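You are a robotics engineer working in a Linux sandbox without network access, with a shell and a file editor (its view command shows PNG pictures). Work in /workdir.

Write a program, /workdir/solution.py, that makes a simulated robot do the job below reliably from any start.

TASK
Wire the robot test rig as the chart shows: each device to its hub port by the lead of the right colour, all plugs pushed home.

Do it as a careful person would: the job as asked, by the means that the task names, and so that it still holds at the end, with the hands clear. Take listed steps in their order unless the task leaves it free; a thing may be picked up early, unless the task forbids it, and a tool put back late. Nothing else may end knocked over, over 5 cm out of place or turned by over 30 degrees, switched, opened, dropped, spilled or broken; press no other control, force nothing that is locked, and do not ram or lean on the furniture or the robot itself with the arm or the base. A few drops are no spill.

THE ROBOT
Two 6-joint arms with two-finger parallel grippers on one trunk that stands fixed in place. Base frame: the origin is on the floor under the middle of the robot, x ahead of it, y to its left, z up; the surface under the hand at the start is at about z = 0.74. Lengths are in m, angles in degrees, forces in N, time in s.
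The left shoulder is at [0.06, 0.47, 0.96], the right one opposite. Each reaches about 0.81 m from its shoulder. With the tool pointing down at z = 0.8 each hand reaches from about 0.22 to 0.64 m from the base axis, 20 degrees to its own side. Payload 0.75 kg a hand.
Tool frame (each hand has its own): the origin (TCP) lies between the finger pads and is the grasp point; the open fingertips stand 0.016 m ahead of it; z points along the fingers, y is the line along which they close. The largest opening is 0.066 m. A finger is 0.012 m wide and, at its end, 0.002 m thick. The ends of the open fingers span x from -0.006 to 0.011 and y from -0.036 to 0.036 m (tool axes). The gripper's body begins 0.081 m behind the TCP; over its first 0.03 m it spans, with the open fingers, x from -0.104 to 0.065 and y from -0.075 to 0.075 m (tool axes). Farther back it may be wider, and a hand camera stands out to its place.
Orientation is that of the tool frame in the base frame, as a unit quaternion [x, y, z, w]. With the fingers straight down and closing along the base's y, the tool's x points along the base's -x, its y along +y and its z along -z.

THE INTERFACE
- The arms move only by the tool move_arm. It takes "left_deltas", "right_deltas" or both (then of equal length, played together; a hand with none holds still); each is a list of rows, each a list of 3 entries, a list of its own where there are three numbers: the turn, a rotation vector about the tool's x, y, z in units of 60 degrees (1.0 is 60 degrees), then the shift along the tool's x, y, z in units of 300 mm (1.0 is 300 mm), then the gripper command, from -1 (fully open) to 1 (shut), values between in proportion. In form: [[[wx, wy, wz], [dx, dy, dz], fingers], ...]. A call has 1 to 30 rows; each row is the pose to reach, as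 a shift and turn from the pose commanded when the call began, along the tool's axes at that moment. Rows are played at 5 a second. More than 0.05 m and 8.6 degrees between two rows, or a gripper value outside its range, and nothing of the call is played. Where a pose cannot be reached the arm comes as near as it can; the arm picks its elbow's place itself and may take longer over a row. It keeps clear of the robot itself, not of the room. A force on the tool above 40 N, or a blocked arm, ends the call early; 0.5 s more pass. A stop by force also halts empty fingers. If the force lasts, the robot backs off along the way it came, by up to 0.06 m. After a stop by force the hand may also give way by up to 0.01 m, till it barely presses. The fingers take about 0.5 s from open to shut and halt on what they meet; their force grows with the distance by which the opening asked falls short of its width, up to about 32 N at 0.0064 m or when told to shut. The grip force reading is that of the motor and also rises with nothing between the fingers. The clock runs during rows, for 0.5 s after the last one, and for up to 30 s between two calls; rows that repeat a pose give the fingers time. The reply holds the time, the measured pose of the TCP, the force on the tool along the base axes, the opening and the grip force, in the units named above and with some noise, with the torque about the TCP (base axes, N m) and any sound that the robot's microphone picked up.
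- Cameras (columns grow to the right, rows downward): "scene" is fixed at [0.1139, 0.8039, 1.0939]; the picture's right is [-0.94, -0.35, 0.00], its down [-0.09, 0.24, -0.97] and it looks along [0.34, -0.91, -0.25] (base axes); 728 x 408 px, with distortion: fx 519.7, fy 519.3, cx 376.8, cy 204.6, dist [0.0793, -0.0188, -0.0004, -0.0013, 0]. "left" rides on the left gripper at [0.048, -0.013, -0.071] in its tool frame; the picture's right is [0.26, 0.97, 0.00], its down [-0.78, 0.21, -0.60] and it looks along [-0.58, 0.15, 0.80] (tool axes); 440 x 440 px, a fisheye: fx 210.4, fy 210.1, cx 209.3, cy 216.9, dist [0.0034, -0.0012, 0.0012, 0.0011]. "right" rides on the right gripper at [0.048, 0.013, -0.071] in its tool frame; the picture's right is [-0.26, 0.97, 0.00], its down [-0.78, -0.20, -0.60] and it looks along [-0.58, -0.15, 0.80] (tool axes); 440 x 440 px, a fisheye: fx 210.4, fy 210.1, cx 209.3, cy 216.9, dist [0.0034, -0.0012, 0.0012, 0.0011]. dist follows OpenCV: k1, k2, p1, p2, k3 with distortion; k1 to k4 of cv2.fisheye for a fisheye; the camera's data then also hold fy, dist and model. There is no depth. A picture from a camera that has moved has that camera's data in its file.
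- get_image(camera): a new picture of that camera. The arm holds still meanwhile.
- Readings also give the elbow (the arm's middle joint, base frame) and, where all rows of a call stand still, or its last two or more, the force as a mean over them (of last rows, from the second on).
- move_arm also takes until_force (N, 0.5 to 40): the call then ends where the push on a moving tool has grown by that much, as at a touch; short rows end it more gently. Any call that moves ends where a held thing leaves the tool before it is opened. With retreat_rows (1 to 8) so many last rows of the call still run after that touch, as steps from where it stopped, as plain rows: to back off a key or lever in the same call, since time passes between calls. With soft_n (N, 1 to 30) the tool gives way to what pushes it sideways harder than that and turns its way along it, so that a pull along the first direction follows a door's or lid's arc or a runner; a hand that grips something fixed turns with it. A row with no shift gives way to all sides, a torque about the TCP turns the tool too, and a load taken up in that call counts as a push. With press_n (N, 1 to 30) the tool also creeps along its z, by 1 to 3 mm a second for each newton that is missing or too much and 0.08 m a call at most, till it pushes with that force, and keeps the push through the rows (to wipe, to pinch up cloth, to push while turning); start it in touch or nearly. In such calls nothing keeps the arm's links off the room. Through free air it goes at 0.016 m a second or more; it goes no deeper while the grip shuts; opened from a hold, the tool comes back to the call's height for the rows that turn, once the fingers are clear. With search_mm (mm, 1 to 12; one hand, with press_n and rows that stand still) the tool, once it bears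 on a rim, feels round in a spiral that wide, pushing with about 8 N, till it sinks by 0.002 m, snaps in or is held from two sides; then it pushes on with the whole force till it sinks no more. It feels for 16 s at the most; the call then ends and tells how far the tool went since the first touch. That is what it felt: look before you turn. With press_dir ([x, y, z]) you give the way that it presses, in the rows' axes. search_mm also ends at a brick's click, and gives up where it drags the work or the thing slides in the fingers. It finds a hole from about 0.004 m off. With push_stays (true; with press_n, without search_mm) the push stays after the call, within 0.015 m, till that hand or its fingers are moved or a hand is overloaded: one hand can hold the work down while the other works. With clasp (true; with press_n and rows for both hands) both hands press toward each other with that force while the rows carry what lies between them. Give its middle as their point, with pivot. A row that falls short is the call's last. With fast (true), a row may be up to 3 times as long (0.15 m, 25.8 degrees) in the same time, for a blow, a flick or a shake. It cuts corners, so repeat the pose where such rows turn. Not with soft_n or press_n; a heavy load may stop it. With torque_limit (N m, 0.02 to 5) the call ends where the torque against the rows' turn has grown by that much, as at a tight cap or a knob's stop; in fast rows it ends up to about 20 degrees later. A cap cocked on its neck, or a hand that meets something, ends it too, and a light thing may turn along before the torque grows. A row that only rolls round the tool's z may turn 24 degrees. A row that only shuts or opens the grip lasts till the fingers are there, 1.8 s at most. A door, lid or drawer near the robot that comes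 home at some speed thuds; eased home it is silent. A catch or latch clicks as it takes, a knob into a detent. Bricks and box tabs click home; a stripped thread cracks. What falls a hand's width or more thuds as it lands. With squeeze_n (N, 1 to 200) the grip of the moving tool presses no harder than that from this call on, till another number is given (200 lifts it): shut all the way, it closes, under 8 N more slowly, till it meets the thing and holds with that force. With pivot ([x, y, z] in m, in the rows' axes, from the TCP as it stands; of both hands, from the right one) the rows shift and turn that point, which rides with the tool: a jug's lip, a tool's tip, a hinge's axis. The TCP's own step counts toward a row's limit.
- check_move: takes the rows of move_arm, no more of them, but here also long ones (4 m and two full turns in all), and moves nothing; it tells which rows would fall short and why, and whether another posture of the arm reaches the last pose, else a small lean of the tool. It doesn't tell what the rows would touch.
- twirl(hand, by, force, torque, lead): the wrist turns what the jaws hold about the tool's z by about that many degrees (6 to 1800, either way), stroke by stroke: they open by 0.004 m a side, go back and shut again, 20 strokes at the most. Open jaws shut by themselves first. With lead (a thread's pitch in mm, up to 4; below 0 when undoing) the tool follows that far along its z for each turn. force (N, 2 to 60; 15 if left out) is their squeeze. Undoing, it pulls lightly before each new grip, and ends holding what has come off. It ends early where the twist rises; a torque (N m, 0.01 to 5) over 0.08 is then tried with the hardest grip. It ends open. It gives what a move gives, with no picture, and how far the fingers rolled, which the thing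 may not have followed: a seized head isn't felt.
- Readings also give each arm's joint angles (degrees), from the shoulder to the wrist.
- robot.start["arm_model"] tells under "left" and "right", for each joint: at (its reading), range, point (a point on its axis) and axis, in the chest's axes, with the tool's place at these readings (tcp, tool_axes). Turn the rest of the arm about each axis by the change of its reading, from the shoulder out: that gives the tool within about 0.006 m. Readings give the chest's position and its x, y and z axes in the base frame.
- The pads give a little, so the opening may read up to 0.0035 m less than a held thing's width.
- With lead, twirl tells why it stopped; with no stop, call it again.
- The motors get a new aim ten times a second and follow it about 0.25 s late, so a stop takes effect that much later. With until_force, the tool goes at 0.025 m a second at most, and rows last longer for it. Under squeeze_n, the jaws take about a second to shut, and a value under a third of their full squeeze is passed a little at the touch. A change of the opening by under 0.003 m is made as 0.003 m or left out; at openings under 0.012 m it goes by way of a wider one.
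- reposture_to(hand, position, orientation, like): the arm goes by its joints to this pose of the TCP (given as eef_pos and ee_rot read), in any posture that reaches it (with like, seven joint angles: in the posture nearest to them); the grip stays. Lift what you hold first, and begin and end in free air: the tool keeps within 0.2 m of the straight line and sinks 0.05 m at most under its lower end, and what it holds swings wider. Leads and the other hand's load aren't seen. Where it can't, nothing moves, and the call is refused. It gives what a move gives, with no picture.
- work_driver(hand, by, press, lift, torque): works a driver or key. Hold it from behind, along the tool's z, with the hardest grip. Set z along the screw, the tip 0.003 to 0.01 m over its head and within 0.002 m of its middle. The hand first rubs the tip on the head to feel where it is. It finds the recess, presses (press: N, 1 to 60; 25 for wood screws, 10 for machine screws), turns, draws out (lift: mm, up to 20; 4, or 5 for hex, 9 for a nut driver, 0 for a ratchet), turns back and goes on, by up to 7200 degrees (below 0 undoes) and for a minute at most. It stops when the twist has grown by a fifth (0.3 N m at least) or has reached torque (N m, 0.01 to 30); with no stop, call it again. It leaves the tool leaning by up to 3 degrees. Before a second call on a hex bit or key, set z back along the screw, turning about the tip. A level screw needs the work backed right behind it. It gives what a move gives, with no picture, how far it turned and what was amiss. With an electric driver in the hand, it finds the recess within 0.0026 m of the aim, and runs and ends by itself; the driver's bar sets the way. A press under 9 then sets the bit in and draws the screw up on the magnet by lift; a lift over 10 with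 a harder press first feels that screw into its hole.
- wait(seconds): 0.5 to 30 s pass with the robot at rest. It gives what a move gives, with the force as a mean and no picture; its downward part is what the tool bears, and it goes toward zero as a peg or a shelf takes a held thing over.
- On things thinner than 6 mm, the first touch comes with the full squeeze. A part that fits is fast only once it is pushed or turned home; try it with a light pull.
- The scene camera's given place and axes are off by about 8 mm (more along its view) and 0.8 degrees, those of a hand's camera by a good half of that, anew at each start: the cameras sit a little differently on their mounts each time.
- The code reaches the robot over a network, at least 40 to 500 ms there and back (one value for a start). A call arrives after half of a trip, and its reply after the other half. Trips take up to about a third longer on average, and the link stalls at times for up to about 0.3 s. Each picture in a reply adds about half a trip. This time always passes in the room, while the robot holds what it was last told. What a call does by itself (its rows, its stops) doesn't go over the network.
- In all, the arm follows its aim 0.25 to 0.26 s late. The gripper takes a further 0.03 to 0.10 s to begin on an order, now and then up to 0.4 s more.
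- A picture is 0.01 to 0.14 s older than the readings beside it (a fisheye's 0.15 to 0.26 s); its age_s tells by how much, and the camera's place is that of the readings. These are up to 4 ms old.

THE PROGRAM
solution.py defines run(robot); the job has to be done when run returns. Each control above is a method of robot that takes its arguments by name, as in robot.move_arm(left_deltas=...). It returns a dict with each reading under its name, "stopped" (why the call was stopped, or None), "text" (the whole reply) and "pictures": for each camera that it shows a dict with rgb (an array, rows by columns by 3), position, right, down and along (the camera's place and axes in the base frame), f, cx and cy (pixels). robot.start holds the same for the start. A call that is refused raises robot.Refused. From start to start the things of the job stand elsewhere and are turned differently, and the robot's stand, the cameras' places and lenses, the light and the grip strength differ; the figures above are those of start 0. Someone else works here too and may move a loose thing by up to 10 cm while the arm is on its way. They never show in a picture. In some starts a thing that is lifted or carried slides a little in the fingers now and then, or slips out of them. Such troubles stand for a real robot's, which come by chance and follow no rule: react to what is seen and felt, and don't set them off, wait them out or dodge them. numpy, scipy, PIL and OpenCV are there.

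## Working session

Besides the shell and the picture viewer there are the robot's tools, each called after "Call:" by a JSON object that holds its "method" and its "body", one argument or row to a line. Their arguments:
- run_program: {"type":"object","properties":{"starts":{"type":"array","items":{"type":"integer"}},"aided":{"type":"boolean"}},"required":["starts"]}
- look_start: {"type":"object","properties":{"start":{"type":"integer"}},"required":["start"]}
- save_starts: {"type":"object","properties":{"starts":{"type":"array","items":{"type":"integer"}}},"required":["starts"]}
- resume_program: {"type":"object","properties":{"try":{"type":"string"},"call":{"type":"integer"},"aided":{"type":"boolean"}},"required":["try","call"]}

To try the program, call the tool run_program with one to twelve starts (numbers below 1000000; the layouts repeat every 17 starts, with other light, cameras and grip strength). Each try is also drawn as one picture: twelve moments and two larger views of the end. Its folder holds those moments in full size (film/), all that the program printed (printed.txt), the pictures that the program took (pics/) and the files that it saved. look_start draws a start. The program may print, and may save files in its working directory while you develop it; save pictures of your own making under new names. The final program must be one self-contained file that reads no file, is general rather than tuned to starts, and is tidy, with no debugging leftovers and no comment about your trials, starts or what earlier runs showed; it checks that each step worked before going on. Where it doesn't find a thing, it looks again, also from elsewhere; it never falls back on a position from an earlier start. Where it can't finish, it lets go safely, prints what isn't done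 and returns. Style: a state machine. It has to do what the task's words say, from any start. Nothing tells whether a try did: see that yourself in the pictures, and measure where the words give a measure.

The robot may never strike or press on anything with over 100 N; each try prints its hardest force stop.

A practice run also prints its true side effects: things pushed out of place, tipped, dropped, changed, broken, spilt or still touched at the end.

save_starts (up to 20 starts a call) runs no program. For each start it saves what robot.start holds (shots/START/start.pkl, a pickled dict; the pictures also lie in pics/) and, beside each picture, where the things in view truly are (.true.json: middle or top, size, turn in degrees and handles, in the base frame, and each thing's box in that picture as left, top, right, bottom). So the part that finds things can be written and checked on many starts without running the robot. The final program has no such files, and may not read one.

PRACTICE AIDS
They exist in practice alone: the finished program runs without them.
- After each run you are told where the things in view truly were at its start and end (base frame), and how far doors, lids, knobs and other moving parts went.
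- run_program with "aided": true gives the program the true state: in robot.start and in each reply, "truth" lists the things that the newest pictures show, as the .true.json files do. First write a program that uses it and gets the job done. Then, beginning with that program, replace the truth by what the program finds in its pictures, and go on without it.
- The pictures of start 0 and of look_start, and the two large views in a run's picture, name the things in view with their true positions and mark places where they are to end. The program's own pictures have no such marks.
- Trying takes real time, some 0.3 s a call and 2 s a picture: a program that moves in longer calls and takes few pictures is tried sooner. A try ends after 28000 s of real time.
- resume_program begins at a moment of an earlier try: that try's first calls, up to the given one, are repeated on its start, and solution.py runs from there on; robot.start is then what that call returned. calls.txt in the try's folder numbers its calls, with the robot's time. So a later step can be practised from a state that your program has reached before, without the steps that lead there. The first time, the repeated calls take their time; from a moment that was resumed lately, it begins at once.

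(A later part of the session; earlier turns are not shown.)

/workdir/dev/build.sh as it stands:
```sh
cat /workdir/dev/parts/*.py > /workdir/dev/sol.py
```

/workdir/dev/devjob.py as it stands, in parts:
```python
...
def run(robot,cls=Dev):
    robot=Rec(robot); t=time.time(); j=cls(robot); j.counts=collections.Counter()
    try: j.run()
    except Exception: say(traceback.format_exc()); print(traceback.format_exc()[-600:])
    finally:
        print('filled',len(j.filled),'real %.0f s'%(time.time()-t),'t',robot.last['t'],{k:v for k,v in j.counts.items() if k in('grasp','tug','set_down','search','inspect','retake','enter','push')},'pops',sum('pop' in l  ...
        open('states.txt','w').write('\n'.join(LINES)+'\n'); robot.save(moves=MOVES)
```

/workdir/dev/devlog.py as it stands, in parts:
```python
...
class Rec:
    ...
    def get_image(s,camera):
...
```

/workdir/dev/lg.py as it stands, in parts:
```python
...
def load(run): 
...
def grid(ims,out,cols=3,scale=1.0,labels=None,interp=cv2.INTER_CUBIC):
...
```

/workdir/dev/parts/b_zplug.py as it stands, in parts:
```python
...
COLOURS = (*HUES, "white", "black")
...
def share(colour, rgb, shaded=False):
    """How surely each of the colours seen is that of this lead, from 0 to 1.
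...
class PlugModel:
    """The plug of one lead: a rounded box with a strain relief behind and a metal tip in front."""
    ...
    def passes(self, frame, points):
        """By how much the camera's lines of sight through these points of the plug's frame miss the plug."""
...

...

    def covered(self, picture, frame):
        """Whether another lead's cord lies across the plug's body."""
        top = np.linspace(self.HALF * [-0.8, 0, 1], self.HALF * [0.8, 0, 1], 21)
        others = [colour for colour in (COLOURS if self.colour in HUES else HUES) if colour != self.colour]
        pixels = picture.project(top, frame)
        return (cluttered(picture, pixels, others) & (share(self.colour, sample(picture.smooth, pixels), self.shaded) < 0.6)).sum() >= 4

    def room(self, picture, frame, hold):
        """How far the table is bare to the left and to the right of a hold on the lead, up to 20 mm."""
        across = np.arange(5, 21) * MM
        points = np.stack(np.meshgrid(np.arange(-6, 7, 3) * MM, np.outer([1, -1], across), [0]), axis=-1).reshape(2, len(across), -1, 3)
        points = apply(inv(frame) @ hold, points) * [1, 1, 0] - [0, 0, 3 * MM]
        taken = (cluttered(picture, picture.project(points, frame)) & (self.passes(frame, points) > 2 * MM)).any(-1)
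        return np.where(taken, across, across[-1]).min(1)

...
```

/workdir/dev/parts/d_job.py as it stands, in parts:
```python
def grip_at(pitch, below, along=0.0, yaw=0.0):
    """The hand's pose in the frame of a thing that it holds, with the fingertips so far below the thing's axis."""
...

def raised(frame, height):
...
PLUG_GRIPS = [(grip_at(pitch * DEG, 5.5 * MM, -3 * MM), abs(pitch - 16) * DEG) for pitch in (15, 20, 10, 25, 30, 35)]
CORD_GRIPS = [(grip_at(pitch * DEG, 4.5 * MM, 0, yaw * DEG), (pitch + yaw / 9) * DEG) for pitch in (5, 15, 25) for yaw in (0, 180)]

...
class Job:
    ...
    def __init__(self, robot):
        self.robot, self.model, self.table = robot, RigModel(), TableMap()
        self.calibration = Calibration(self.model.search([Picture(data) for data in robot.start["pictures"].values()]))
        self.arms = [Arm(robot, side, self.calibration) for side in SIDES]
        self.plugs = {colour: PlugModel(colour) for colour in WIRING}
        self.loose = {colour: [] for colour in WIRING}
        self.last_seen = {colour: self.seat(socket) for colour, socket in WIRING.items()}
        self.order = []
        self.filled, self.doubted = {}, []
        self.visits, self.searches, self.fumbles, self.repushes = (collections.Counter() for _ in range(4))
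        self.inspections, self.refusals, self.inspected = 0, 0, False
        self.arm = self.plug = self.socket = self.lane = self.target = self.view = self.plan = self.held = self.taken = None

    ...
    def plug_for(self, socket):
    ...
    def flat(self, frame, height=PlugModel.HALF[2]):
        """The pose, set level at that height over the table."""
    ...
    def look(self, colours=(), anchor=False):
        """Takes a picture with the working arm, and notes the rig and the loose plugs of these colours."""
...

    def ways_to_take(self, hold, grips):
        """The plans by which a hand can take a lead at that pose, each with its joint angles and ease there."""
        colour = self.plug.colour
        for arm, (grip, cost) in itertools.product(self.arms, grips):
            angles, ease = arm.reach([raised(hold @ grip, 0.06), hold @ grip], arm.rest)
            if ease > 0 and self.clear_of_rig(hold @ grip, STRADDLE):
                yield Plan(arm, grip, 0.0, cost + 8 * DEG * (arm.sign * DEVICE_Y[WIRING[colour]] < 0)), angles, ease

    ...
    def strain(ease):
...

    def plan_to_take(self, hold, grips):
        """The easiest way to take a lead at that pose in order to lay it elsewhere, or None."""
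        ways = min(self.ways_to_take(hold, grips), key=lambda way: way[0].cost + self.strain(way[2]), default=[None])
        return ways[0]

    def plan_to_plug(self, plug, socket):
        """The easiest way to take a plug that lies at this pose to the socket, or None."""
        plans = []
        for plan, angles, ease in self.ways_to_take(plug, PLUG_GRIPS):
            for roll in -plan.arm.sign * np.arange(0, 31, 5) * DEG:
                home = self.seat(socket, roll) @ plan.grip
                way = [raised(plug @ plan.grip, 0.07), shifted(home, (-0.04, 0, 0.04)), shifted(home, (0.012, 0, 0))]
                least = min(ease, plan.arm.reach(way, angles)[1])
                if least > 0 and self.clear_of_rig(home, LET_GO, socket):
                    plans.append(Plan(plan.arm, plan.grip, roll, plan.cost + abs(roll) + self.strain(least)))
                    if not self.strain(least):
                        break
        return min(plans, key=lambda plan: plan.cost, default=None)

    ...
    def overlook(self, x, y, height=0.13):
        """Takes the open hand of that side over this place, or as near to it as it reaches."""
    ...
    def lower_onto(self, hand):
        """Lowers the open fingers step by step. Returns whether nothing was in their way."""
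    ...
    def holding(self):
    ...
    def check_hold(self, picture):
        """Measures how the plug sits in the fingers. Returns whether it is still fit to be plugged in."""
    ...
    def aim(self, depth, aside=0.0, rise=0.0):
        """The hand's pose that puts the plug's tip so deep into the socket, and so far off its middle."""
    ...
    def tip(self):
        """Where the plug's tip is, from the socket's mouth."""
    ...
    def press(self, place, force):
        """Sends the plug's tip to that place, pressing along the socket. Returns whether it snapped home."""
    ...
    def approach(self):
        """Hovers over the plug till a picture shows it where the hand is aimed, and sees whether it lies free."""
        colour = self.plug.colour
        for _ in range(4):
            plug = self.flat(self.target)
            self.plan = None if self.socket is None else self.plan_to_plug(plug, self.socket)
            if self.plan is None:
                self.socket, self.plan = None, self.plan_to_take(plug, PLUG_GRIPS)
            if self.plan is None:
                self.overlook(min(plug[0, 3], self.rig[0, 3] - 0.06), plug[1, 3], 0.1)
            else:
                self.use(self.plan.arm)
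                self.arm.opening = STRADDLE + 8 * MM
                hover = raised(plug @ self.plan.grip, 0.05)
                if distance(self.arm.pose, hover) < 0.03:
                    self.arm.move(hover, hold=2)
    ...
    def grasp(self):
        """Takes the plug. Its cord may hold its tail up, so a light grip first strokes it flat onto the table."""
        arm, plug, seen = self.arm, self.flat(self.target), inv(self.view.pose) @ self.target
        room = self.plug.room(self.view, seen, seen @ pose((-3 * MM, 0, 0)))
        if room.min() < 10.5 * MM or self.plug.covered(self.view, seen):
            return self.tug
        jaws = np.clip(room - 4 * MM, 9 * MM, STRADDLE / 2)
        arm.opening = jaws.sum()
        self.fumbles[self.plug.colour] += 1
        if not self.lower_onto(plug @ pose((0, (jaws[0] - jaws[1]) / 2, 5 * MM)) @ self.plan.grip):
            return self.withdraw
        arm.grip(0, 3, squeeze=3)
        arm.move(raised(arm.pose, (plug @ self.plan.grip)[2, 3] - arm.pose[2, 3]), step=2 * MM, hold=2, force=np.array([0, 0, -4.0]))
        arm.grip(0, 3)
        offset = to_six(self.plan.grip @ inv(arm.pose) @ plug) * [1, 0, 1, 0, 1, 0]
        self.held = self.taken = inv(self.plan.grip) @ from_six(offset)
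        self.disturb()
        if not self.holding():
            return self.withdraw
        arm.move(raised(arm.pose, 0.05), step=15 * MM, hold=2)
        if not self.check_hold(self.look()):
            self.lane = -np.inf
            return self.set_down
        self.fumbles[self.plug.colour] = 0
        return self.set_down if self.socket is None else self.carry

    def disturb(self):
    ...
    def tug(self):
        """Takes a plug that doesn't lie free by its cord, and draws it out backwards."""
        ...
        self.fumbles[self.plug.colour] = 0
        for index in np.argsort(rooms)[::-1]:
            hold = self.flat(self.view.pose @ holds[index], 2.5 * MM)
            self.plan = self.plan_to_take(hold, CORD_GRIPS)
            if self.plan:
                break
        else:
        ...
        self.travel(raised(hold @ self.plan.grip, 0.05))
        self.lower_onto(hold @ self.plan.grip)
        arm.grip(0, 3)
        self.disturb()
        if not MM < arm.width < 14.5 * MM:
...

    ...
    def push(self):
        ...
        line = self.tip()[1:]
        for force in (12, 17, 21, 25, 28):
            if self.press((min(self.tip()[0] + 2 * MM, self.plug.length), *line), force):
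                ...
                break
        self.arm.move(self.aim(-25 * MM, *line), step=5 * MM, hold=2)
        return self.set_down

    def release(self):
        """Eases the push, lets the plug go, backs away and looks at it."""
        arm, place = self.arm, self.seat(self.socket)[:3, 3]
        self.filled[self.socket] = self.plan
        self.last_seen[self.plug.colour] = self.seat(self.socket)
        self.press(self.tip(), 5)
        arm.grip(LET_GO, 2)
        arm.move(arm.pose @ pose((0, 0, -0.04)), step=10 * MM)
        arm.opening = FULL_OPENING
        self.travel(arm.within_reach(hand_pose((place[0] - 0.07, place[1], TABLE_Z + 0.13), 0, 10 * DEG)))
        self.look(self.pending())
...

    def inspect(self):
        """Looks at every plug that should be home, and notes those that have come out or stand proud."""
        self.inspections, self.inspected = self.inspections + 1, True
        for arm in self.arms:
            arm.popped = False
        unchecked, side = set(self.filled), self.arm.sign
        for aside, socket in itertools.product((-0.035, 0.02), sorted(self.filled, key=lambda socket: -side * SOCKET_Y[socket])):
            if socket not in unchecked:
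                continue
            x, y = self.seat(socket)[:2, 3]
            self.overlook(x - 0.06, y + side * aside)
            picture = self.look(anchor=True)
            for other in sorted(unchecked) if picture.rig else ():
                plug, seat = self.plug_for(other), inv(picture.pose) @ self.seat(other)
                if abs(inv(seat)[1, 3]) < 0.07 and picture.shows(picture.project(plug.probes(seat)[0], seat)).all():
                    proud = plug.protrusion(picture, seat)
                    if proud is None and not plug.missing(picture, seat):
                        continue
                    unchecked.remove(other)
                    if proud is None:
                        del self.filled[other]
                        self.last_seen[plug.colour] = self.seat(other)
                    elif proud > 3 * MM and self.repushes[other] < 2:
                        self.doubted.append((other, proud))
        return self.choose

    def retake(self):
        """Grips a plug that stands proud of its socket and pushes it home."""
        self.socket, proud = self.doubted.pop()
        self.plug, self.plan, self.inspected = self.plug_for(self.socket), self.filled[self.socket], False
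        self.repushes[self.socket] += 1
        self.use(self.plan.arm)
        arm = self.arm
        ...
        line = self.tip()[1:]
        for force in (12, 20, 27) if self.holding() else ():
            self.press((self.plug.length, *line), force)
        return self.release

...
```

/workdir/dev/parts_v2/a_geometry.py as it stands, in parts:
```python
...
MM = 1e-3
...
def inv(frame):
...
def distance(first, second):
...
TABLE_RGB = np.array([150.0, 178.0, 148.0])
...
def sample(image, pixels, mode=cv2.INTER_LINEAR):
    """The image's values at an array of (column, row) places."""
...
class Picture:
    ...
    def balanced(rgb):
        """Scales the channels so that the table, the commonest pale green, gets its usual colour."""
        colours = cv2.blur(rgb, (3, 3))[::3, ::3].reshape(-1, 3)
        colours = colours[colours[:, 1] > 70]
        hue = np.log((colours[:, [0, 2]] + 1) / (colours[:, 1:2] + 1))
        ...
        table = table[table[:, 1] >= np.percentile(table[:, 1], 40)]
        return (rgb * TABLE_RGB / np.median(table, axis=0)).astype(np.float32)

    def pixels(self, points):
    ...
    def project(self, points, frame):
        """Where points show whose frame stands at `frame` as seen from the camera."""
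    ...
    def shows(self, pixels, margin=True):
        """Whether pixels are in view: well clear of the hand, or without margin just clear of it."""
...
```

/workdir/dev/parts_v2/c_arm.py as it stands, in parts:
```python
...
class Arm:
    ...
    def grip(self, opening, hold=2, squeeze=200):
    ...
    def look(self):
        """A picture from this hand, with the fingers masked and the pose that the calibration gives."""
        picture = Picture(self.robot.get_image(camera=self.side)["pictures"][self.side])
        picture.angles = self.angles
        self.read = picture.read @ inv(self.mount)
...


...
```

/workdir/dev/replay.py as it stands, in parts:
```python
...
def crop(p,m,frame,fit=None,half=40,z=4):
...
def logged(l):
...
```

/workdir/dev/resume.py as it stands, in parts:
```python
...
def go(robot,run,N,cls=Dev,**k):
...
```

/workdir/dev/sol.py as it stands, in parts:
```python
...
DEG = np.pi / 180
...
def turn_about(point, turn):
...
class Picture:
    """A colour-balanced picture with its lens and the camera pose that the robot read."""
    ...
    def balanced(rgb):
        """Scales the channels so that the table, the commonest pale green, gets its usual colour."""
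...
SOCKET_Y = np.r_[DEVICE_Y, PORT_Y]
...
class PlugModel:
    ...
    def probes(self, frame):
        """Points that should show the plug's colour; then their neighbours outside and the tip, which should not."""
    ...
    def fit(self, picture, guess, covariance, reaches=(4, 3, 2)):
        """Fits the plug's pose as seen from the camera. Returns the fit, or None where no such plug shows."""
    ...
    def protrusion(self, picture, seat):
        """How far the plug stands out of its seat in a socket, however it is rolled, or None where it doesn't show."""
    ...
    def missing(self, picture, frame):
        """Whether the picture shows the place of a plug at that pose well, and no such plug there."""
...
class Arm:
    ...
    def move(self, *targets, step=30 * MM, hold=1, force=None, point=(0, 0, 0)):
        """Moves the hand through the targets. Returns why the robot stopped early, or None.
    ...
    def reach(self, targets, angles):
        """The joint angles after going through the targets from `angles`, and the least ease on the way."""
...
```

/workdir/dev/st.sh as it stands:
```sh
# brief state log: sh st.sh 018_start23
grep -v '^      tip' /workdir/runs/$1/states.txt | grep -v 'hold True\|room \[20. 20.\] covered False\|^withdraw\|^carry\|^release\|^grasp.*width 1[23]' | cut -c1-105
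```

View /workdir/v/a.png

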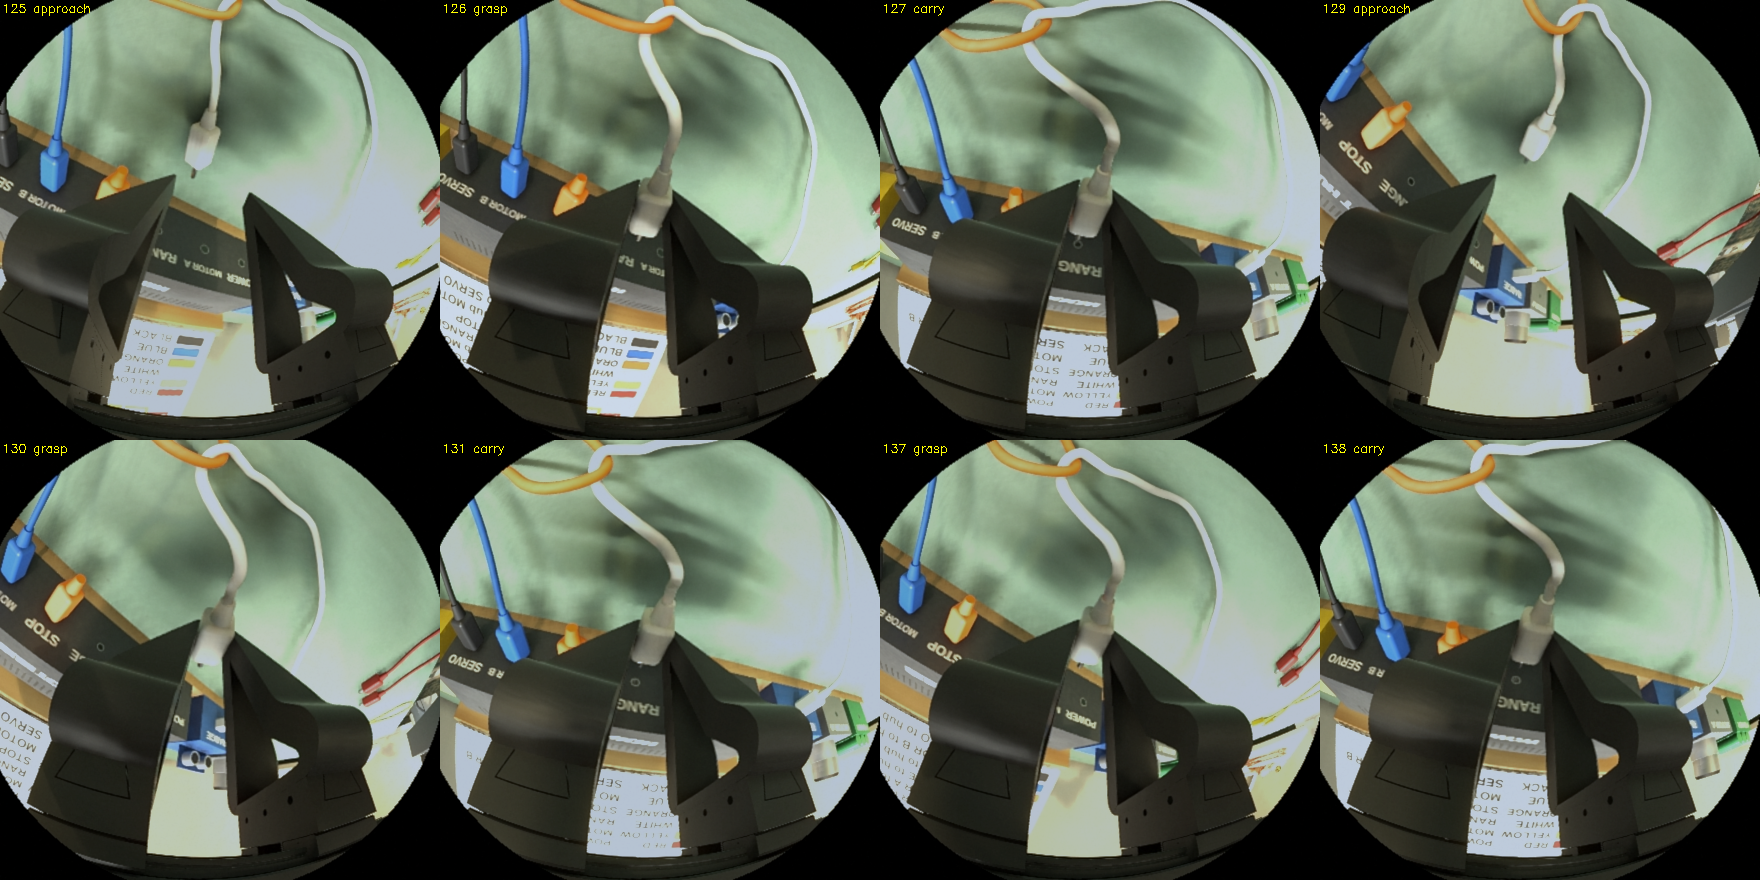

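```bash
cd /workdir/dev; cat > t_gl.py <<'E'
from replay import *
import glob,os,sys
np.set_printoptions(precision=2,suppress=True,linewidth=200)
for d in sorted(glob.glob('/workdir/runs/0[1-9][0-9]_start*')):
    n,st=os.path.basename(d).split('_start'); n=int(n)
    if n<16 or n==19 or not os.path.exists(d+'/log.pkl'): continue
    L=load('%d.%s'%(n,st)); R={'left':[],'right':[]}
    for i,l in enumerate(L['log']):
        if l.get('tag') not in('approach','release'): continue
        rgb=np.asarray(l['pic']['rgb'])[20:170,40:400]; R[l['cam']].append([*np.median(rgb.reshape(-1,3),0),(rgb[...,1]>=250).mean(),(rgb.min(-1)>=250).mean()])
    print(n,st,*[(np.median(v,0)) for v in R.values()])
L=load('21.29'); print(np.asarray(L['log'][55]['pic']['rgb'])[150,250:400:10].T); print(np.asarray(L['log'][55]['pic']['rgb'])[205,175:215:2].T)
E
python3 t_gl.py; grep -h -B1 "None snap" /workdir/runs/02[01]*/states.txt | grep -c snap
```

```text
16 1 [149.5 164.  130.5   0.    0. ] [133.5 153.5 127.5   0.    0. ]
16 2 [124.5 144.5 115.5   0.    0. ] [146.  161.  129.5   0.    0. ]
16 3 [129. 144. 112.   0.   0.] [135.  152.  117.5   0.    0. ]
16 4 [137.  161.5 142.    0.    0. ] [147.5 162.5 140.5   0.    0. ]
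16 5 [129.5 143.  119.    0.    0. ] [120. 135. 113.   0.   0.]
16 6 [119.  141.  118.5   0.    0. ] [103.  119.  102.5   0.    0. ]
17 2 [122.  143.  116.5   0.    0. ] [139. 154. 122.   0.   0.]
17 3 [122. 137. 109.   0.   0.] [135. 150. 118.   0.   0.]
18 19 [118. 135. 112.   0.   0.] [140.5 159.5 130.5   0.    0. ]
18 20 [143.  164.  137.5   0.    0. ] [170.   196.   162.     0.02   0.  ]
18 21 [182.5  194.   157.     0.03   0.01] [181.  195.  159.5   0.1   0. ]
18 23 [143.5 168.5 145.5   0.    0. ] [133.  157.5 138.    0.    0. ]
20 24 [146.   167.   141.     0.01   0.  ] [148. 166. 139.   0.   0.]
20 25 [125.  145.5 125.5   0.    0. ] [124. 145. 123.   0.   0.]
20 26 [149.   174.5  154.     0.01   0.  ] [136.5 163.5 143.    0.    0. ]
20 27 [165.5  182.   146.     0.01   0.  ] [156.5 170.5 138.5   0.    0. ]
21 28 [155.   176.5  149.     0.02   0.  ] [173.   198.   161.     0.15   0.  ]
21 29 [192.5  211.   164.5    0.24   0.01] [167.5  186.25 144.     0.08   0.  ]
21 30 [150.5 159.5 131.    0.    0. ] [152.   167.   133.     0.03   0.  ]
21 31 [123. 139. 116.   0.   0.] [137.5 154.5 130.5   0.    0. ]
21 32 [141.   153.75 123.     0.     0.  ] [144.5 165.  134.    0.    0. ]
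21 33 [142.   156.   132.     0.01   0.  ] [138.  156.5 130.    0.    0. ]
[[199 255 204 205 212 218 220 219 216 213 217 225 228 232 229]
 [224 255 231 232 239 247 249 247 244 240 246 254 255 255 255]
 [176 247 181 182 188 194 197 193 191 189 192 198 202 207 205]]
[[232 232 229 224 227 232 255 255 255 255 255 255 255 255 255 205 200 194 200 200]
 [255 255 254 254 255 254 255 255 255 255 255 255 255 254 255 218 224 217 224 225]
 [207 206 203 200 200 206 236 247 253 255 255 252 246 232 215 170 174 169 174 174]]
118
```

```bash
cd /workdir/dev; python3 - <<'E'
p='parts/a_geometry.py'; s=open(p).read()
s=s.replace('''        """Scales the channels so that the table, the commonest pale green, gets its usual colour."""
''','''        """Scales the channels so that the table, the commonest pale green, gets its usual colour, in its glare too."""
''')
s=s.replace("colours = colours[colours[:, 1] > 70]","colours = colours[(colours[:, 1] > 70) & (colours[:, 1] < 250)]")
s=s.replace('''        return (rgb * TABLE_RGB / np.median(table, axis=0)).astype(np.float32)
''','''        relative = rgb / np.median(table, axis=0)
        even = np.abs(rgb - cv2.medianBlur(rgb.astype(np.uint8), 41)).max(-1) < 20
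        glare = even & (rgb[..., 1] > 245) & (rgb[..., 2] > 160)
        relative[glare] = relative[glare].max(-1, keepdims=True)
        return (relative * TABLE_RGB).astype(np.float32)
''')
open(p,'w').write(s)
p='parts/b_zplug.py'; s=open(p).read()
old=s[s.index("    def covered("):s.index("    def room(")]
s=s.replace(old,'''    def covered(self, picture, frame):
        """Whether another lead's cord runs onto the plug's body from beside it."""
        points = np.stack(np.meshgrid(np.arange(-30, 26, 0.7), np.arange(-20, 21, 0.7), [5]), axis=-1)[:, :, 0] * MM
        pixels, clearance = picture.project(points, frame), self.passes(frame, points)
        on_body, beside = (clearance < -1.2 * MM) & (points[..., 0] > -self.HALF[0] - 2 * MM), clearance > 4 * MM
        rgb = sample(picture.smooth, pixels)
        foreign = picture.shows(pixels) & (share(self.colour, rgb, self.shaded) < 0.5)
        for colour in set(COLOURS) - {self.colour}:
            count, patches = cv2.connectedComponents((foreign & (share(colour, rgb) > 0.5)).astype(np.uint8), connectivity=4)
            if any(min(on_body[patches == patch].sum(), beside[patches == patch].sum()) >= 20 for patch in range(1, count)):
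                return True
        return False

''')
open(p,'w').write(s)
E
sh build.sh; cat > t_gl2.py <<'E'
from replay import *
ims=[]
for run,idx in(('21.29',[2,55,68,89,127]),('21.28',[12])):
    L=load(run)
    for i in idx:
        p=logged(L['log'][i]); ims.append((p.rgb*.9).clip(0,255).astype(np.uint8))
        ims.append((np.dstack([share('yellow',p.smooth),np.maximum(share('white',p.smooth),share('black',p.smooth)),share('orange',p.smooth)])*255*(p.clear>0)[...,None]).astype(np.uint8))
grid(ims,'b.png',cols=4)
E
python3 t_gl2.py
cat > t_cov.py <<'E'
from replay import *
import glob,os,sys,time
out=[];N=0;t=time.time()
for d in sorted(glob.glob('/workdir/runs/0[1-9][0-9]_start*')):
    n,st=os.path.basename(d).split('_start'); n=int(n)
    if n<int(sys.argv[1]) or n==19 or not os.path.exists(d+'/log.pkl'): continue
    L=load('%d.%s'%(n,st))
    for i,l in enumerate(L['log']):
        col=l.get('colour')
        if 'plug' in l: p=logged(l); fr=l['plug']; m=PlugModel(col,True)
        elif l.get('tag')=='approach' and l.get('found'):
            c=[P for P in l['found'].get(col,[]) if distance(P,l['target'])<.035]
            if not c: continue
            p=logged(l); m=PlugModel(col); fr=inv(p.pose)@min(c,key=lambda P:distance(P,l['target']))
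        else: continue
        N+=1
        if m.covered(p,fr): out.append(('%d.%s %d %s'%(n,st,i,l['tag']),crop(p,m,fr,None,48,2)))
print(N,len(out),time.time()-t)
grid([o[1] for o in out[:40]],'a.png',cols=8,labels=[o[0] for o in out[:40]])
E
python3 t_cov.py 16
```

```text
1246 10 118.300368309021
```

View /workdir/v/b.png

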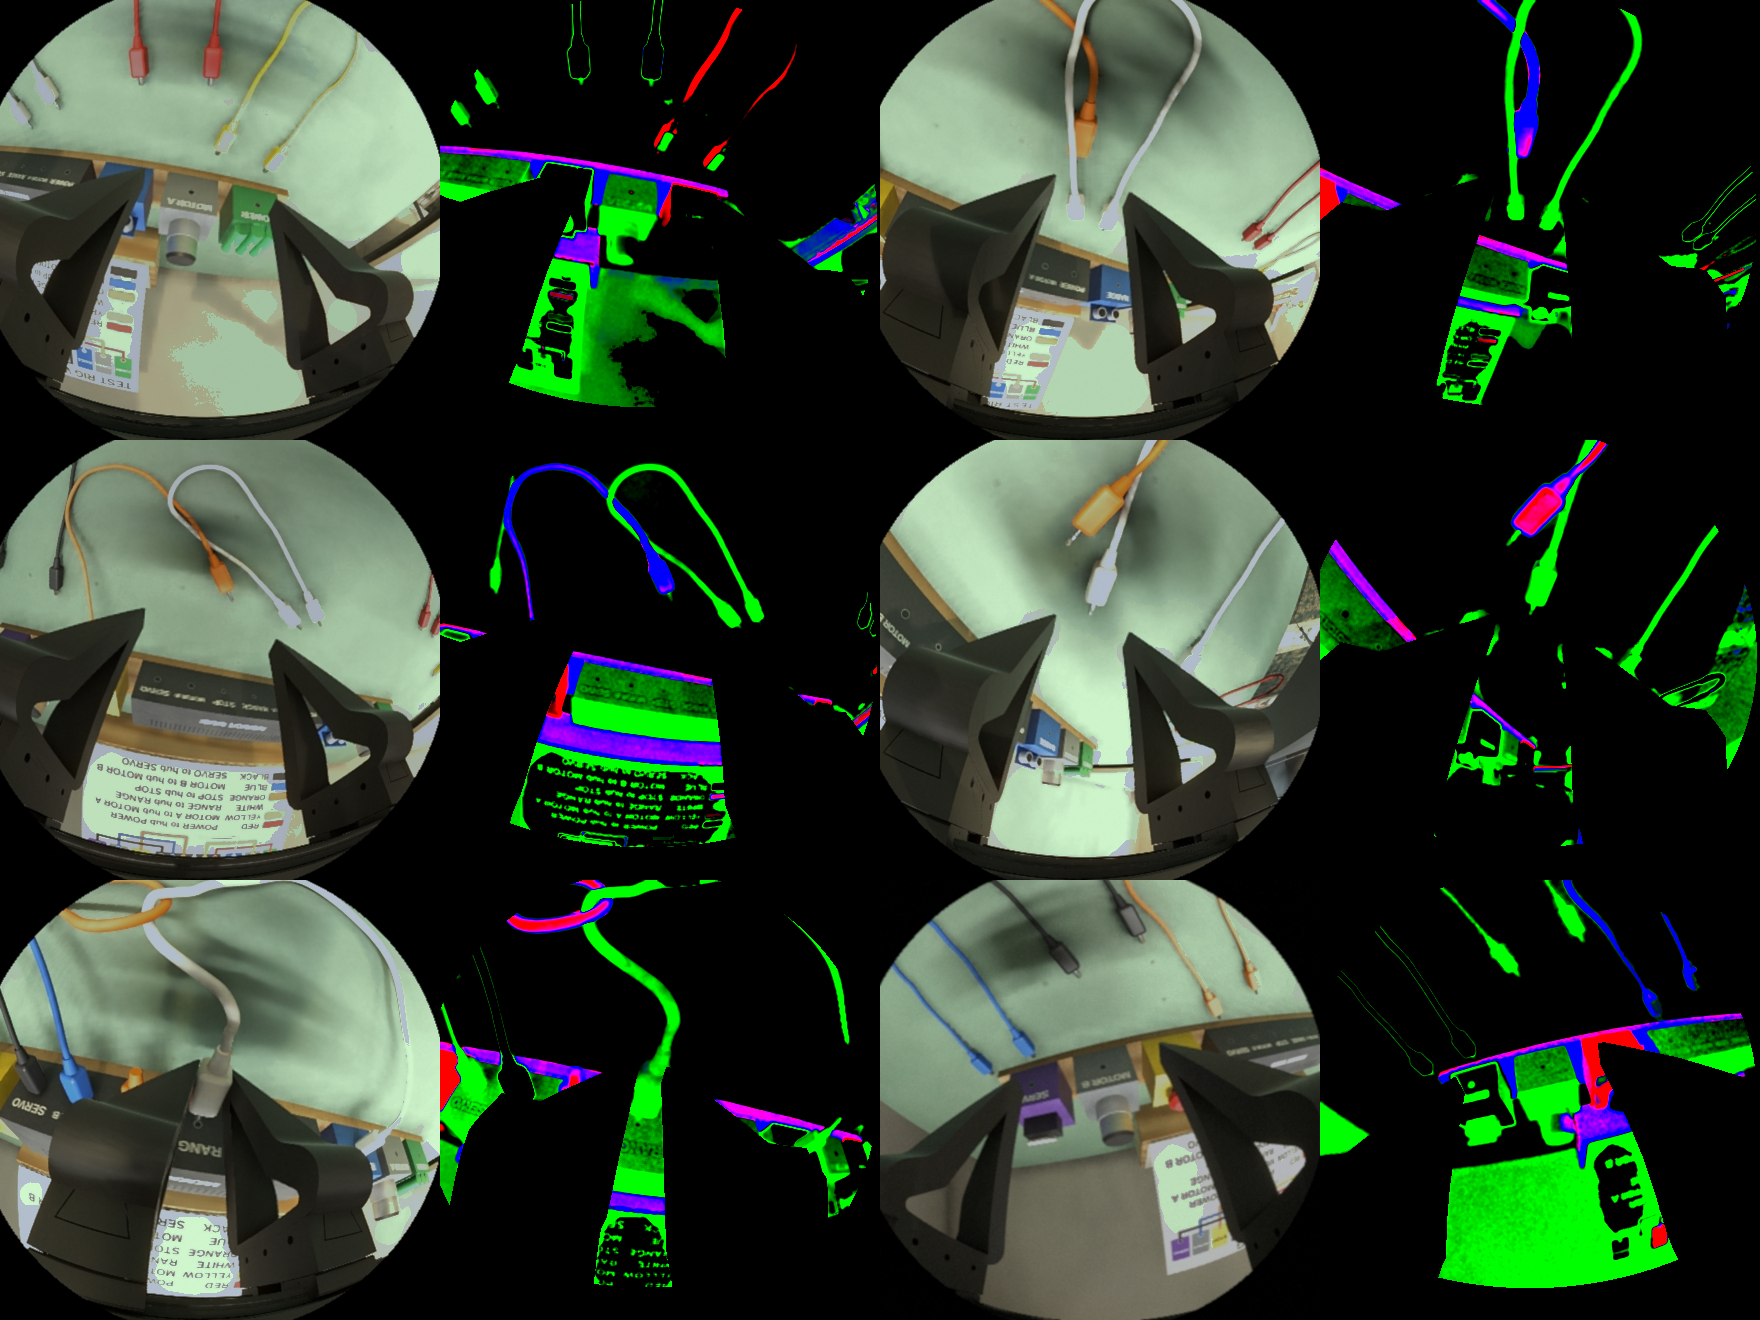

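View /workdir/v/a.png

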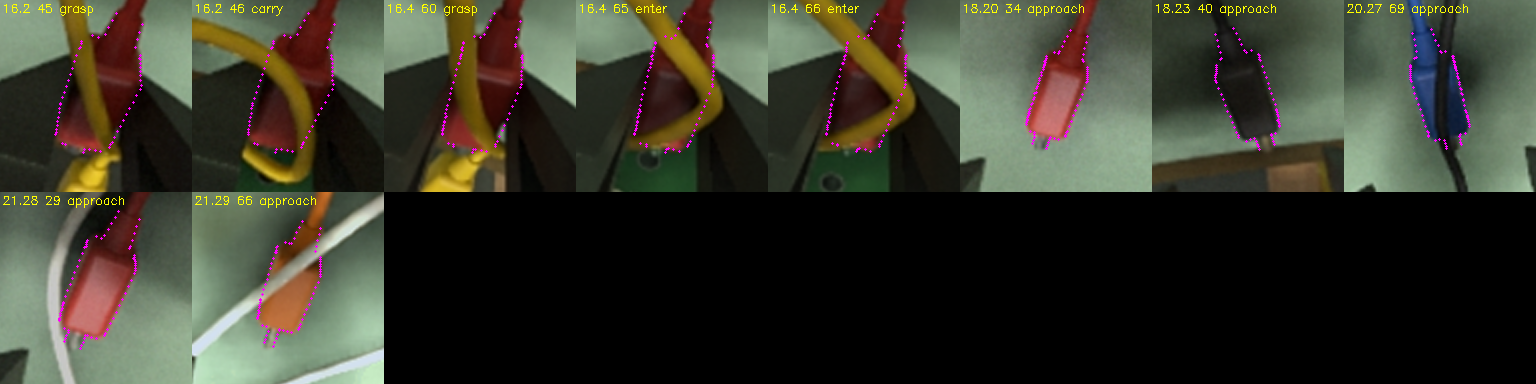

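```bash
cd /workdir/dev; python3 - <<'E'
p='parts/d_job.py'; s=open(p).read()
# put back instead of carrying a doubtful hold elsewhere
s=s.replace('''        arm.move(raised(arm.pose, 0.05), step=15 * MM, hold=2)
        if not self.check_hold(self.look()):
            self.lane = -np.inf
            return self.set_down
        self.fumbles[self.plug.colour] = 0
        return self.set_down if self.socket is None else self.carry
''','''        low = arm.pose
        arm.move(raised(low, 0.05), step=15 * MM, hold=2)
        if not self.check_hold(self.look()):
            self.lower_onto(raised(low, 2 * MM))
            return self.withdraw
        self.fumbles[self.plug.colour] = self.jams = 0
        return self.set_down if self.socket is None else self.carry
''')
s=s.replace("self.inspections, self.refusals, self.inspected = 0, 0, False","self.inspections, self.refusals, self.jams, self.inspected = 0, 0, 0, False")
s=s.replace("for force in (12, 17, 21, 25, 28):","for force in (12, 17, 21, 25):")
s=s.replace('''        self.arm.move(self.aim(-25 * MM, *line), step=5 * MM, hold=2)
        return self.set_down
''','''        self.arm.move(self.aim(-25 * MM, *line), step=5 * MM, hold=2)
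        self.jams += 1
        return self.straighten if self.jams < 3 else self.set_down

    def straighten(self):
        """Raises the nose of a plug that jammed, since its cord tends to hold its tail up in the fingers."""
        arm = self.arm
        self.held = self.taken = self.taken @ turn_about(PlugModel.HALF * [1, 0, -1], (0, 7 * DEG, 0))
        if arm.reach([self.aim(-30 * MM), self.aim(self.plug.length + 12 * MM)], arm.angles)[1] < 0:
            return self.set_down
        stopped = arm.move(self.aim(-35 * MM), self.aim(-17 * MM), step=8 * MM, hold=2)
        return self.enter if not stopped and self.check_hold(self.look(anchor=True)) else self.set_down
''')
# tug with the arm that looked
s=s.replace('''    def plan_to_take(self, hold, grips):
        """The easiest way to take a lead at that pose in order to lay it elsewhere, or None."""
        ways = min(self.ways_to_take(hold, grips), key=lambda way: way[0].cost + self.strain(way[2]), default=[None])
        return ways[0]
''','''    def plan_to_take(self, hold, grips, arms):
        """The easiest way for one of the arms to take a lead at that pose in order to lay it elsewhere, or None."""
        ways = min(self.ways_to_take(hold, grips, arms), key=lambda way: way[0].cost + self.strain(way[2]), default=[None])
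        return ways[0]
''')
s=s.replace("def ways_to_take(self, hold, grips):","def ways_to_take(self, hold, grips, arms):").replace("itertools.product(self.arms, grips)","itertools.product(arms, grips)")
s=s.replace("self.ways_to_take(plug, PLUG_GRIPS):","self.ways_to_take(plug, PLUG_GRIPS, self.arms):").replace("self.plan_to_take(plug, PLUG_GRIPS)","self.plan_to_take(plug, PLUG_GRIPS, self.arms)")
s=s.replace('''        for index in np.argsort(rooms)[::-1]:
            hold = self.flat(self.view.pose @ holds[index], 2.5 * MM)
            self.plan = self.plan_to_take(hold, CORD_GRIPS)
''','''        for arms, index in itertools.product(([self.arm], self.arms), np.argsort(rooms)[::-1]):
            hold = self.flat(self.view.pose @ holds[index], 2.5 * MM)
            self.plan = self.plan_to_take(hold, CORD_GRIPS, arms)
''')
open(p,'w').write(s)
E
sh build.sh; cat > t_x.py <<'E'
from replay import *
import glob,os
R=collections.Counter();N=collections.Counter()
for d in sorted(glob.glob('/workdir/runs/0[2-9][0-9]_start*')):
    n,st=os.path.basename(d).split('_start'); n=int(n)
    L=load('%d.%s'%(n,st))
    for i,l in enumerate(L['log']):
        if 'plug' not in l or l['tag']!='grasp': continue
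        col=l['colour']; p=logged(l); N[col]+=1
        for c in {'orange':['yellow','red','white','black'],'yellow':['orange','white'],'red':['orange','black'],'white':['black','yellow','orange'],'black':['white','blue'],'blue':['black']}[col]:
            m=PlugModel(c,True)
            if m.fit(p,l['plug'],m.HELD,(8,5,3,2)): R[col,c]+=1
print(N,R)
E
python3 t_x.py
```

```text
Counter({'white': 54, 'blue': 40, 'red': 40, 'yellow': 38, 'black': 37, 'orange': 24}) Counter({('white', 'black'): 24})
```

```bash
cd /workdir/dev; python3 - <<'E'
p='parts/d_job.py'; s=open(p).read()
s=s.replace('''            self.lower_onto(raised(low, 2 * MM))
            return self.withdraw
''','''            if arm.width > MM:
                self.lower_onto(raised(low, 2 * MM))
            return self.withdraw
''')
old=s[s.index("    def inspect(self):"):s.index("    def retake(self):")]
s=s.replace(old,'''    def inspect(self):
        """Looks at every plug that should be home, and notes those that two views show gone or standing proud."""
        self.inspections, self.inspected = self.inspections + 1, True
        for arm in self.arms:
            arm.popped = False
        side = self.arm.sign
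        faults = {socket: [] for socket in sorted(self.filled, key=lambda socket: -side * SOCKET_Y[socket])}
        for aside, socket in itertools.product((-0.035, 0.02, -0.005), list(faults)):
            if socket not in faults or len(faults[socket]) > 1:
                continue
            x, y = self.seat(socket)[:2, 3]
            self.overlook(x - 0.06, y + side * aside)
            picture = self.look(anchor=True)
            for other in list(faults) if picture.rig else ():
                plug, seat = self.plug_for(other), inv(picture.pose) @ self.seat(other)
                if abs(inv(seat)[1, 3]) < 0.07 and picture.shows(picture.project(plug.probes(seat)[0], seat)).all():
                    proud = plug.protrusion(picture, seat)
                    if proud is None:
                        faults[other] += [np.inf] * int(plug.missing(picture, seat))
                    elif proud > 3 * MM:
                        faults[other].append(proud)
                    else:
                        del faults[other]
        for socket, found in faults.items():
            if len(found) > 1 and min(found) == np.inf:
                del self.filled[socket]
                self.last_seen[self.plug_for(socket).colour] = self.seat(socket)
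            elif len(found) > 1 and self.repushes[socket] < 2:
                self.doubted.append((socket, min(found)))
        return self.choose

''')
s=s.replace('''        for force in (12, 20, 27) if self.holding() else ():
            self.press((self.plug.length, *line), force)
''','''        for force in (12, 17, 21) if self.holding() else ():
            self.press((min(self.tip()[0] + 2 * MM, self.plug.length), *line), force)
''')
s=s.replace("CORD_GRIPS = [(grip_at(pitch * DEG, 4.5 * MM, 0, yaw * DEG)","CORD_GRIPS = [(grip_at(pitch * DEG, 3 * MM, 0, yaw * DEG)")
s=s.replace('''        self.lower_onto(hold @ self.plan.grip)
        arm.grip(0, 3)
''','''        self.lower_onto(hold @ self.plan.grip)
        arm.grip(0, 5, squeeze=12)
''')
open(p,'w').write(s)
p='parts/c_arm.py'; s=open(p).read()
s=s.replace('''        picture = Picture(self.robot.get_image(camera=self.side)["pictures"][self.side])
''','''        reply = self.robot.get_image(camera=self.side)
        self.popped |= "pop" in str(reply.get("heard"))
        picture = Picture(reply["pictures"][self.side])
''')
open(p,'w').write(s)
s=open('devjob.py').read()
s=s.replace("'retake','enter','push')}","'retake','enter','push','straighten')}")
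open('devjob.py','w').write(s)
E
sh build.sh; cat > /workdir/solution.py <<'E'
import sys; sys.path.insert(0,'/workdir/dev')
from resume import *
def run(robot): go(robot,'21.29',234)
E
```

```text
(no output)
```

Call:
{"method": "resume_program", "body": {
  "try": "021_start29",
  "call": 234,
  "aided": true
}}

```text
start 29: the program ran to its end; ended at 1348 s after 546 calls; force stops 1, the hardest at 40 N; side effects: none; picture: runs/022_start29/film.png
truly, at the start (base frame, m): red lead middle [0.255, 0.247, 0.743]; red plug middle [0.353, 0.295, 0.747], turned -81.0 degrees; red plug middle [0.363, 0.234, 0.747], turned -81.0 degrees; yellow lead middle [0.331, 0.372, 0.743]; yellow plug middle [0.439, 0.388, 0.747], turned -98.0 degrees; yellow plug middle [0.43, 0.327, 0.747], turned -98.0 degrees; white lead middle [0.316, 0.055, 0.744]; white plug middle [0.397, 0.129, 0.747], turned -64.0 degrees; white plug middle [0.426, 0.074, 0.747], turned -65.0 degrees; orange lead middle [0.251, -0.013, 0.743]; orange plug middle [0.336, 0.058, 0.747], turned -68.0 degrees; orange plug middle [0.361, 0.002, 0.747], turned -65.0 degrees; blue lead middle [0.302, -0.314, 0.743]; blue plug middle [0.381, -0.24, 0.747], turned -63.0 degrees; blue plug middle [0.409, -0.295, 0.747], turned -63.0 degrees; black lead middle [0.282, -0.069, 0.745]
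truly, at the end (base frame, m): red lead middle [0.39, 0.267, 0.765]; red plug middle [0.475, 0.385, 0.778], turned -90.0 degrees; red plug middle [0.475, 0.15, 0.778], turned -90.0 degrees; yellow lead middle [0.393, 0.205, 0.773]; yellow plug middle [0.475, 0.11, 0.778], turned -90.0 degrees; yellow plug middle [0.475, 0.305, 0.778], turned -90.0 degrees; white lead middle [0.379, 0.15, 0.76]; white plug middle [0.477, 0.225, 0.778], turned -90.0 degrees; white plug middle [0.477, 0.07, 0.778], turned -90.0 degrees; orange lead middle [0.379, -0.041, 0.76]; orange plug middle [0.477, 0.03, 0.778], turned -89.0 degrees; orange plug middle [0.477, -0.125, 0.778], turned -90.0 degrees; blue lead middle [0.383, -0.106, 0.761]; blue plug middle [0.475, -0.01, 0.778], turned -90.0 degrees; blue plug middle [0.475, -0.205, 0.778], turned -90.0 degrees; black lead middle [0.391, -0.168, 0.762]
filled 12 real 696 s {'choose': 31, 'approach': 22, 'tug': 7, 'set_down': 8, 'withdraw': 10, 'search': 7, 'grasp': 16, 'carry': 12, 'enter': 11, 'push': 11, 'release': 11, 'inspect': 1, 'finish': 1, 'report': 1}
```

```bash
cd /workdir/dev; sh st.sh 022_start29 | grep -v "^push\|^enter\|snap"; python3 show.py "'22.29',range(12),full=True,cols=4"
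```

```text
choose [c234-234 p0--1] orange -> 9 lane -inf at [337.2  59.8] 21
approach [c234-237 p0-0] left pitch 20 roll 0 cost 14 at [337.2  59.8] 21 sock 9
tug [c237-244 p1-0] width 3.1
set_down [c244-246 p1-0] at [356.   14.2] 3
choose [c250-250 p2-1] 
search [c250-271 p2-9] orange
choose [c271-271 p10-9] 
search [c271-278 p10-12] orange
choose [c278-278 p13-12] orange -> 9 lane -inf at [342.7  43.5] 49
approach [c278-280 p13-13] left pitch 20 roll 0 cost 14 at [342.1  42.5] 50 sock 9
    hold False (  0.0   0.2  -2.5 |  0.05  0.25 -0.00) -> (  0.0   0.2  -2.5 |  0.05  0.25 -0.00) 12.9 [(
set_down [c291-293 p16-15] at [403.3  30.9] 34
choose [c297-297 p17-16] 
search [c297-301 p17-18] white
choose [c301-301 p19-18] orange -> 9 lane -inf at [404.6  30.3] 30
approach [c301-303 p19-19] left pitch 20 roll 0 cost 14 at [404.6  30.3] 30 sock 9
tug [c303-310 p20-19] width 5.3
set_down [c310-312 p20-19] at [384.  -21.5] 12
choose [c316-316 p21-20] orange -> 9 lane -inf at [381.2 -24.6] 12
approach [c316-318 p21-21] left pitch 15 roll 0 cost 23 at [381.2 -24.6] 12 sock 9
tug [c318-325 p22-21] width 2.8
set_down [c325-327 p22-21] at [359.4 -63.3] -3
choose [c331-331 p23-22] 
search [c331-334 p23-23] orange
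choose [c334-334 p24-23] white -> None lane 35 at [356.9  38.1] -116
approach [c334-337 p24-24] left pitch 15 roll 0 cost 1 at [356.9  38.1] -116 sock None
tug [c337-344 p25-24] width 3.4
set_down [c344-346 p25-24] at [343.2 102.6] -35
choose [c350-350 p26-25] orange -> 9 lane -inf at [367.7 -62.2] 5
approach [c350-353 p26-26] right pitch 20 roll 20 cost 24 at [368.1 -62.7] 5 sock 9
choose [c377-377 p30-29] black -> 11 lane -inf at [ 396.2 -185.7] -10
approach [c377-379 p30-30] right pitch 15 roll 0 cost 1 at [ 397.  -186.5] -9 sock 11
choose [c403-403 p34-33] black -> 5 lane -inf at [ 376.  -288.8] -32
approach [c403-407 p34-35] right pitch 15 roll 0 cost 1 at [ 378.6 -275.2] -70 sock 5
choose [c430-430 p39-38] blue -> 10 lane -inf at [ 385.6 -347.6] -15
approach [c430-432 p39-39] right pitch 15 roll 10 cost 11 at [ 385.4 -347.6] -15 sock 10
choose [c456-456 p43-42] blue -> 4 lane -inf at [ 350.8 -205.6] -60
approach [c456-458 p43-43] right pitch 15 roll 0 cost 1 at [ 351.  -205.5] -62 sock 4
      room [10. 20.] covered False
grasp [c458-458 p44-43] width 35.8
tug [c458-465 p44-43] width 2.8
set_down [c465-467 p44-43] at [ 301.2 -203.2] -35
choose [c471-471 p45-44] blue -> 4 lane -inf at [ 279.9 -214.1] -84
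approach [c471-473 p45-45] right pitch 15 roll 0 cost 1 at [ 279.5 -215.4] -86 sock 4
choose [c497-497 p49-48] white -> 8 lane -inf at [465.7 190.2] 41
approach [c497-500 p49-49] left pitch 15 roll 0 cost 1 at [465.5 189.3] 40 sock 8
      off [-1.5 -7.8  7.6] [ 41.  40.  86. -17.  52.  92.]
      off [-3.1 -7.8  8.9] [ 41.  41.  86. -17.  52.  92.]
grasp [c500-503 p50-49] width 25.8
      off [  1.3  15.1 -12.9] [ 40.  36.  85. -16.  59.  90.]
choose [c507-507 p51-50] white -> 8 lane -inf at [465.5 189.3] 40
approach [c507-509 p51-51] left pitch 15 roll 0 cost 1 at [465.9 189.6] 40 sock 8
    ! 512 stopped in row 3 (left hand): the force on the tool passed its limit a None [-6.8  3.9  4.7]
      off [-4.1 -7.6  9.6] [ 41.  41.  86. -17.  53.  93.]
grasp [c509-512 p52-51] width 26.3
      off [  3.6   8.2 -11.5] [ 40.  36.  85. -16.  58.  90.]
choose [c516-516 p53-52] white -> 8 lane -inf at [465.5 189.3] 40
approach [c516-518 p53-53] left pitch 15 roll 0 cost 1 at [465.5 189.7] 40 sock 8
tug [c518-525 p54-53] width 5.9
set_down [c525-527 p54-53] at [392.5 167.9] 35
choose [c531-531 p55-54] white -> 8 lane -inf at [390.9 167.4] 43
approach [c531-533 p55-55] left pitch 15 roll 0 cost 1 at [391.7 168.7] 43 sock 8
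choose [c556-556 p59-58] white -> 2 lane -inf at [273.5 218.1] 87
approach [c556-558 p59-59] left pitch 15 roll 0 cost 1 at [276.6 217.7] 94 sock 2
choose [c582-582 p63-62] red -> 6 lane -inf at [306.1 290.3] 34
approach [c582-584 p63-63] left pitch 15 roll 0 cost 1 at [306.2 290.1] 35 sock 6
choose [c608-608 p67-66] red -> 0 lane -inf at [302.1 342.9] 30
approach [c608-612 p67-68] left pitch 15 roll 0 cost 1 at [309.7 338.8] 81 sock 0
choose [c635-635 p72-71] yellow -> 7 lane -inf at [369.2 497.5] -1
approach [c635-637 p72-72] left pitch 10 roll 0 cost 14 at [368.9 497. ] -0 sock 7
choose [c661-661 p76-75] yellow -> 1 lane -inf at [345.1 522.9] 35
approach [c661-663 p76-76] left pitch 10 roll 0 cost 16 at [345.1 522.9] 35 sock 1
choose [c663-663 p77-76] 
search [c663-679 p77-84] yellow
choose [c679-679 p85-84] 
search [c679-708 p85-98] yellow
choose [c708-708 p99-98] 
search [c708-719 p99-103] yellow
choose [c719-719 p104-103] yellow -> 1 lane -inf at [338.7 257.7] 93
approach [c719-721 p104-104] left pitch 15 roll 0 cost 1 at [338.  258.6] 94 sock 1
      room [20. 10.] covered False
grasp [c721-721 p105-104] width 35.8
tug [c721-728 p105-104] width 2.5
set_down [c728-730 p105-104] at [300.1 193.2] 35
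choose [c734-734 p106-105] yellow -> 1 lane -inf at [287.9 200.4] 112
approach [c734-736 p106-106] left pitch 15 roll 0 cost 24 at [285. 202.] 102 sock 1
choose [c759-759 p110-109] 
inspect [c759-779 p110-118] [0, 1, 2, 3, 4, 5, 6, 7, 8, 9, 10, 11] doubted []
choose [c779-779 p119-118] 
finish [c779-780 p119-118] 
report [c780-780 p119-118] 
```

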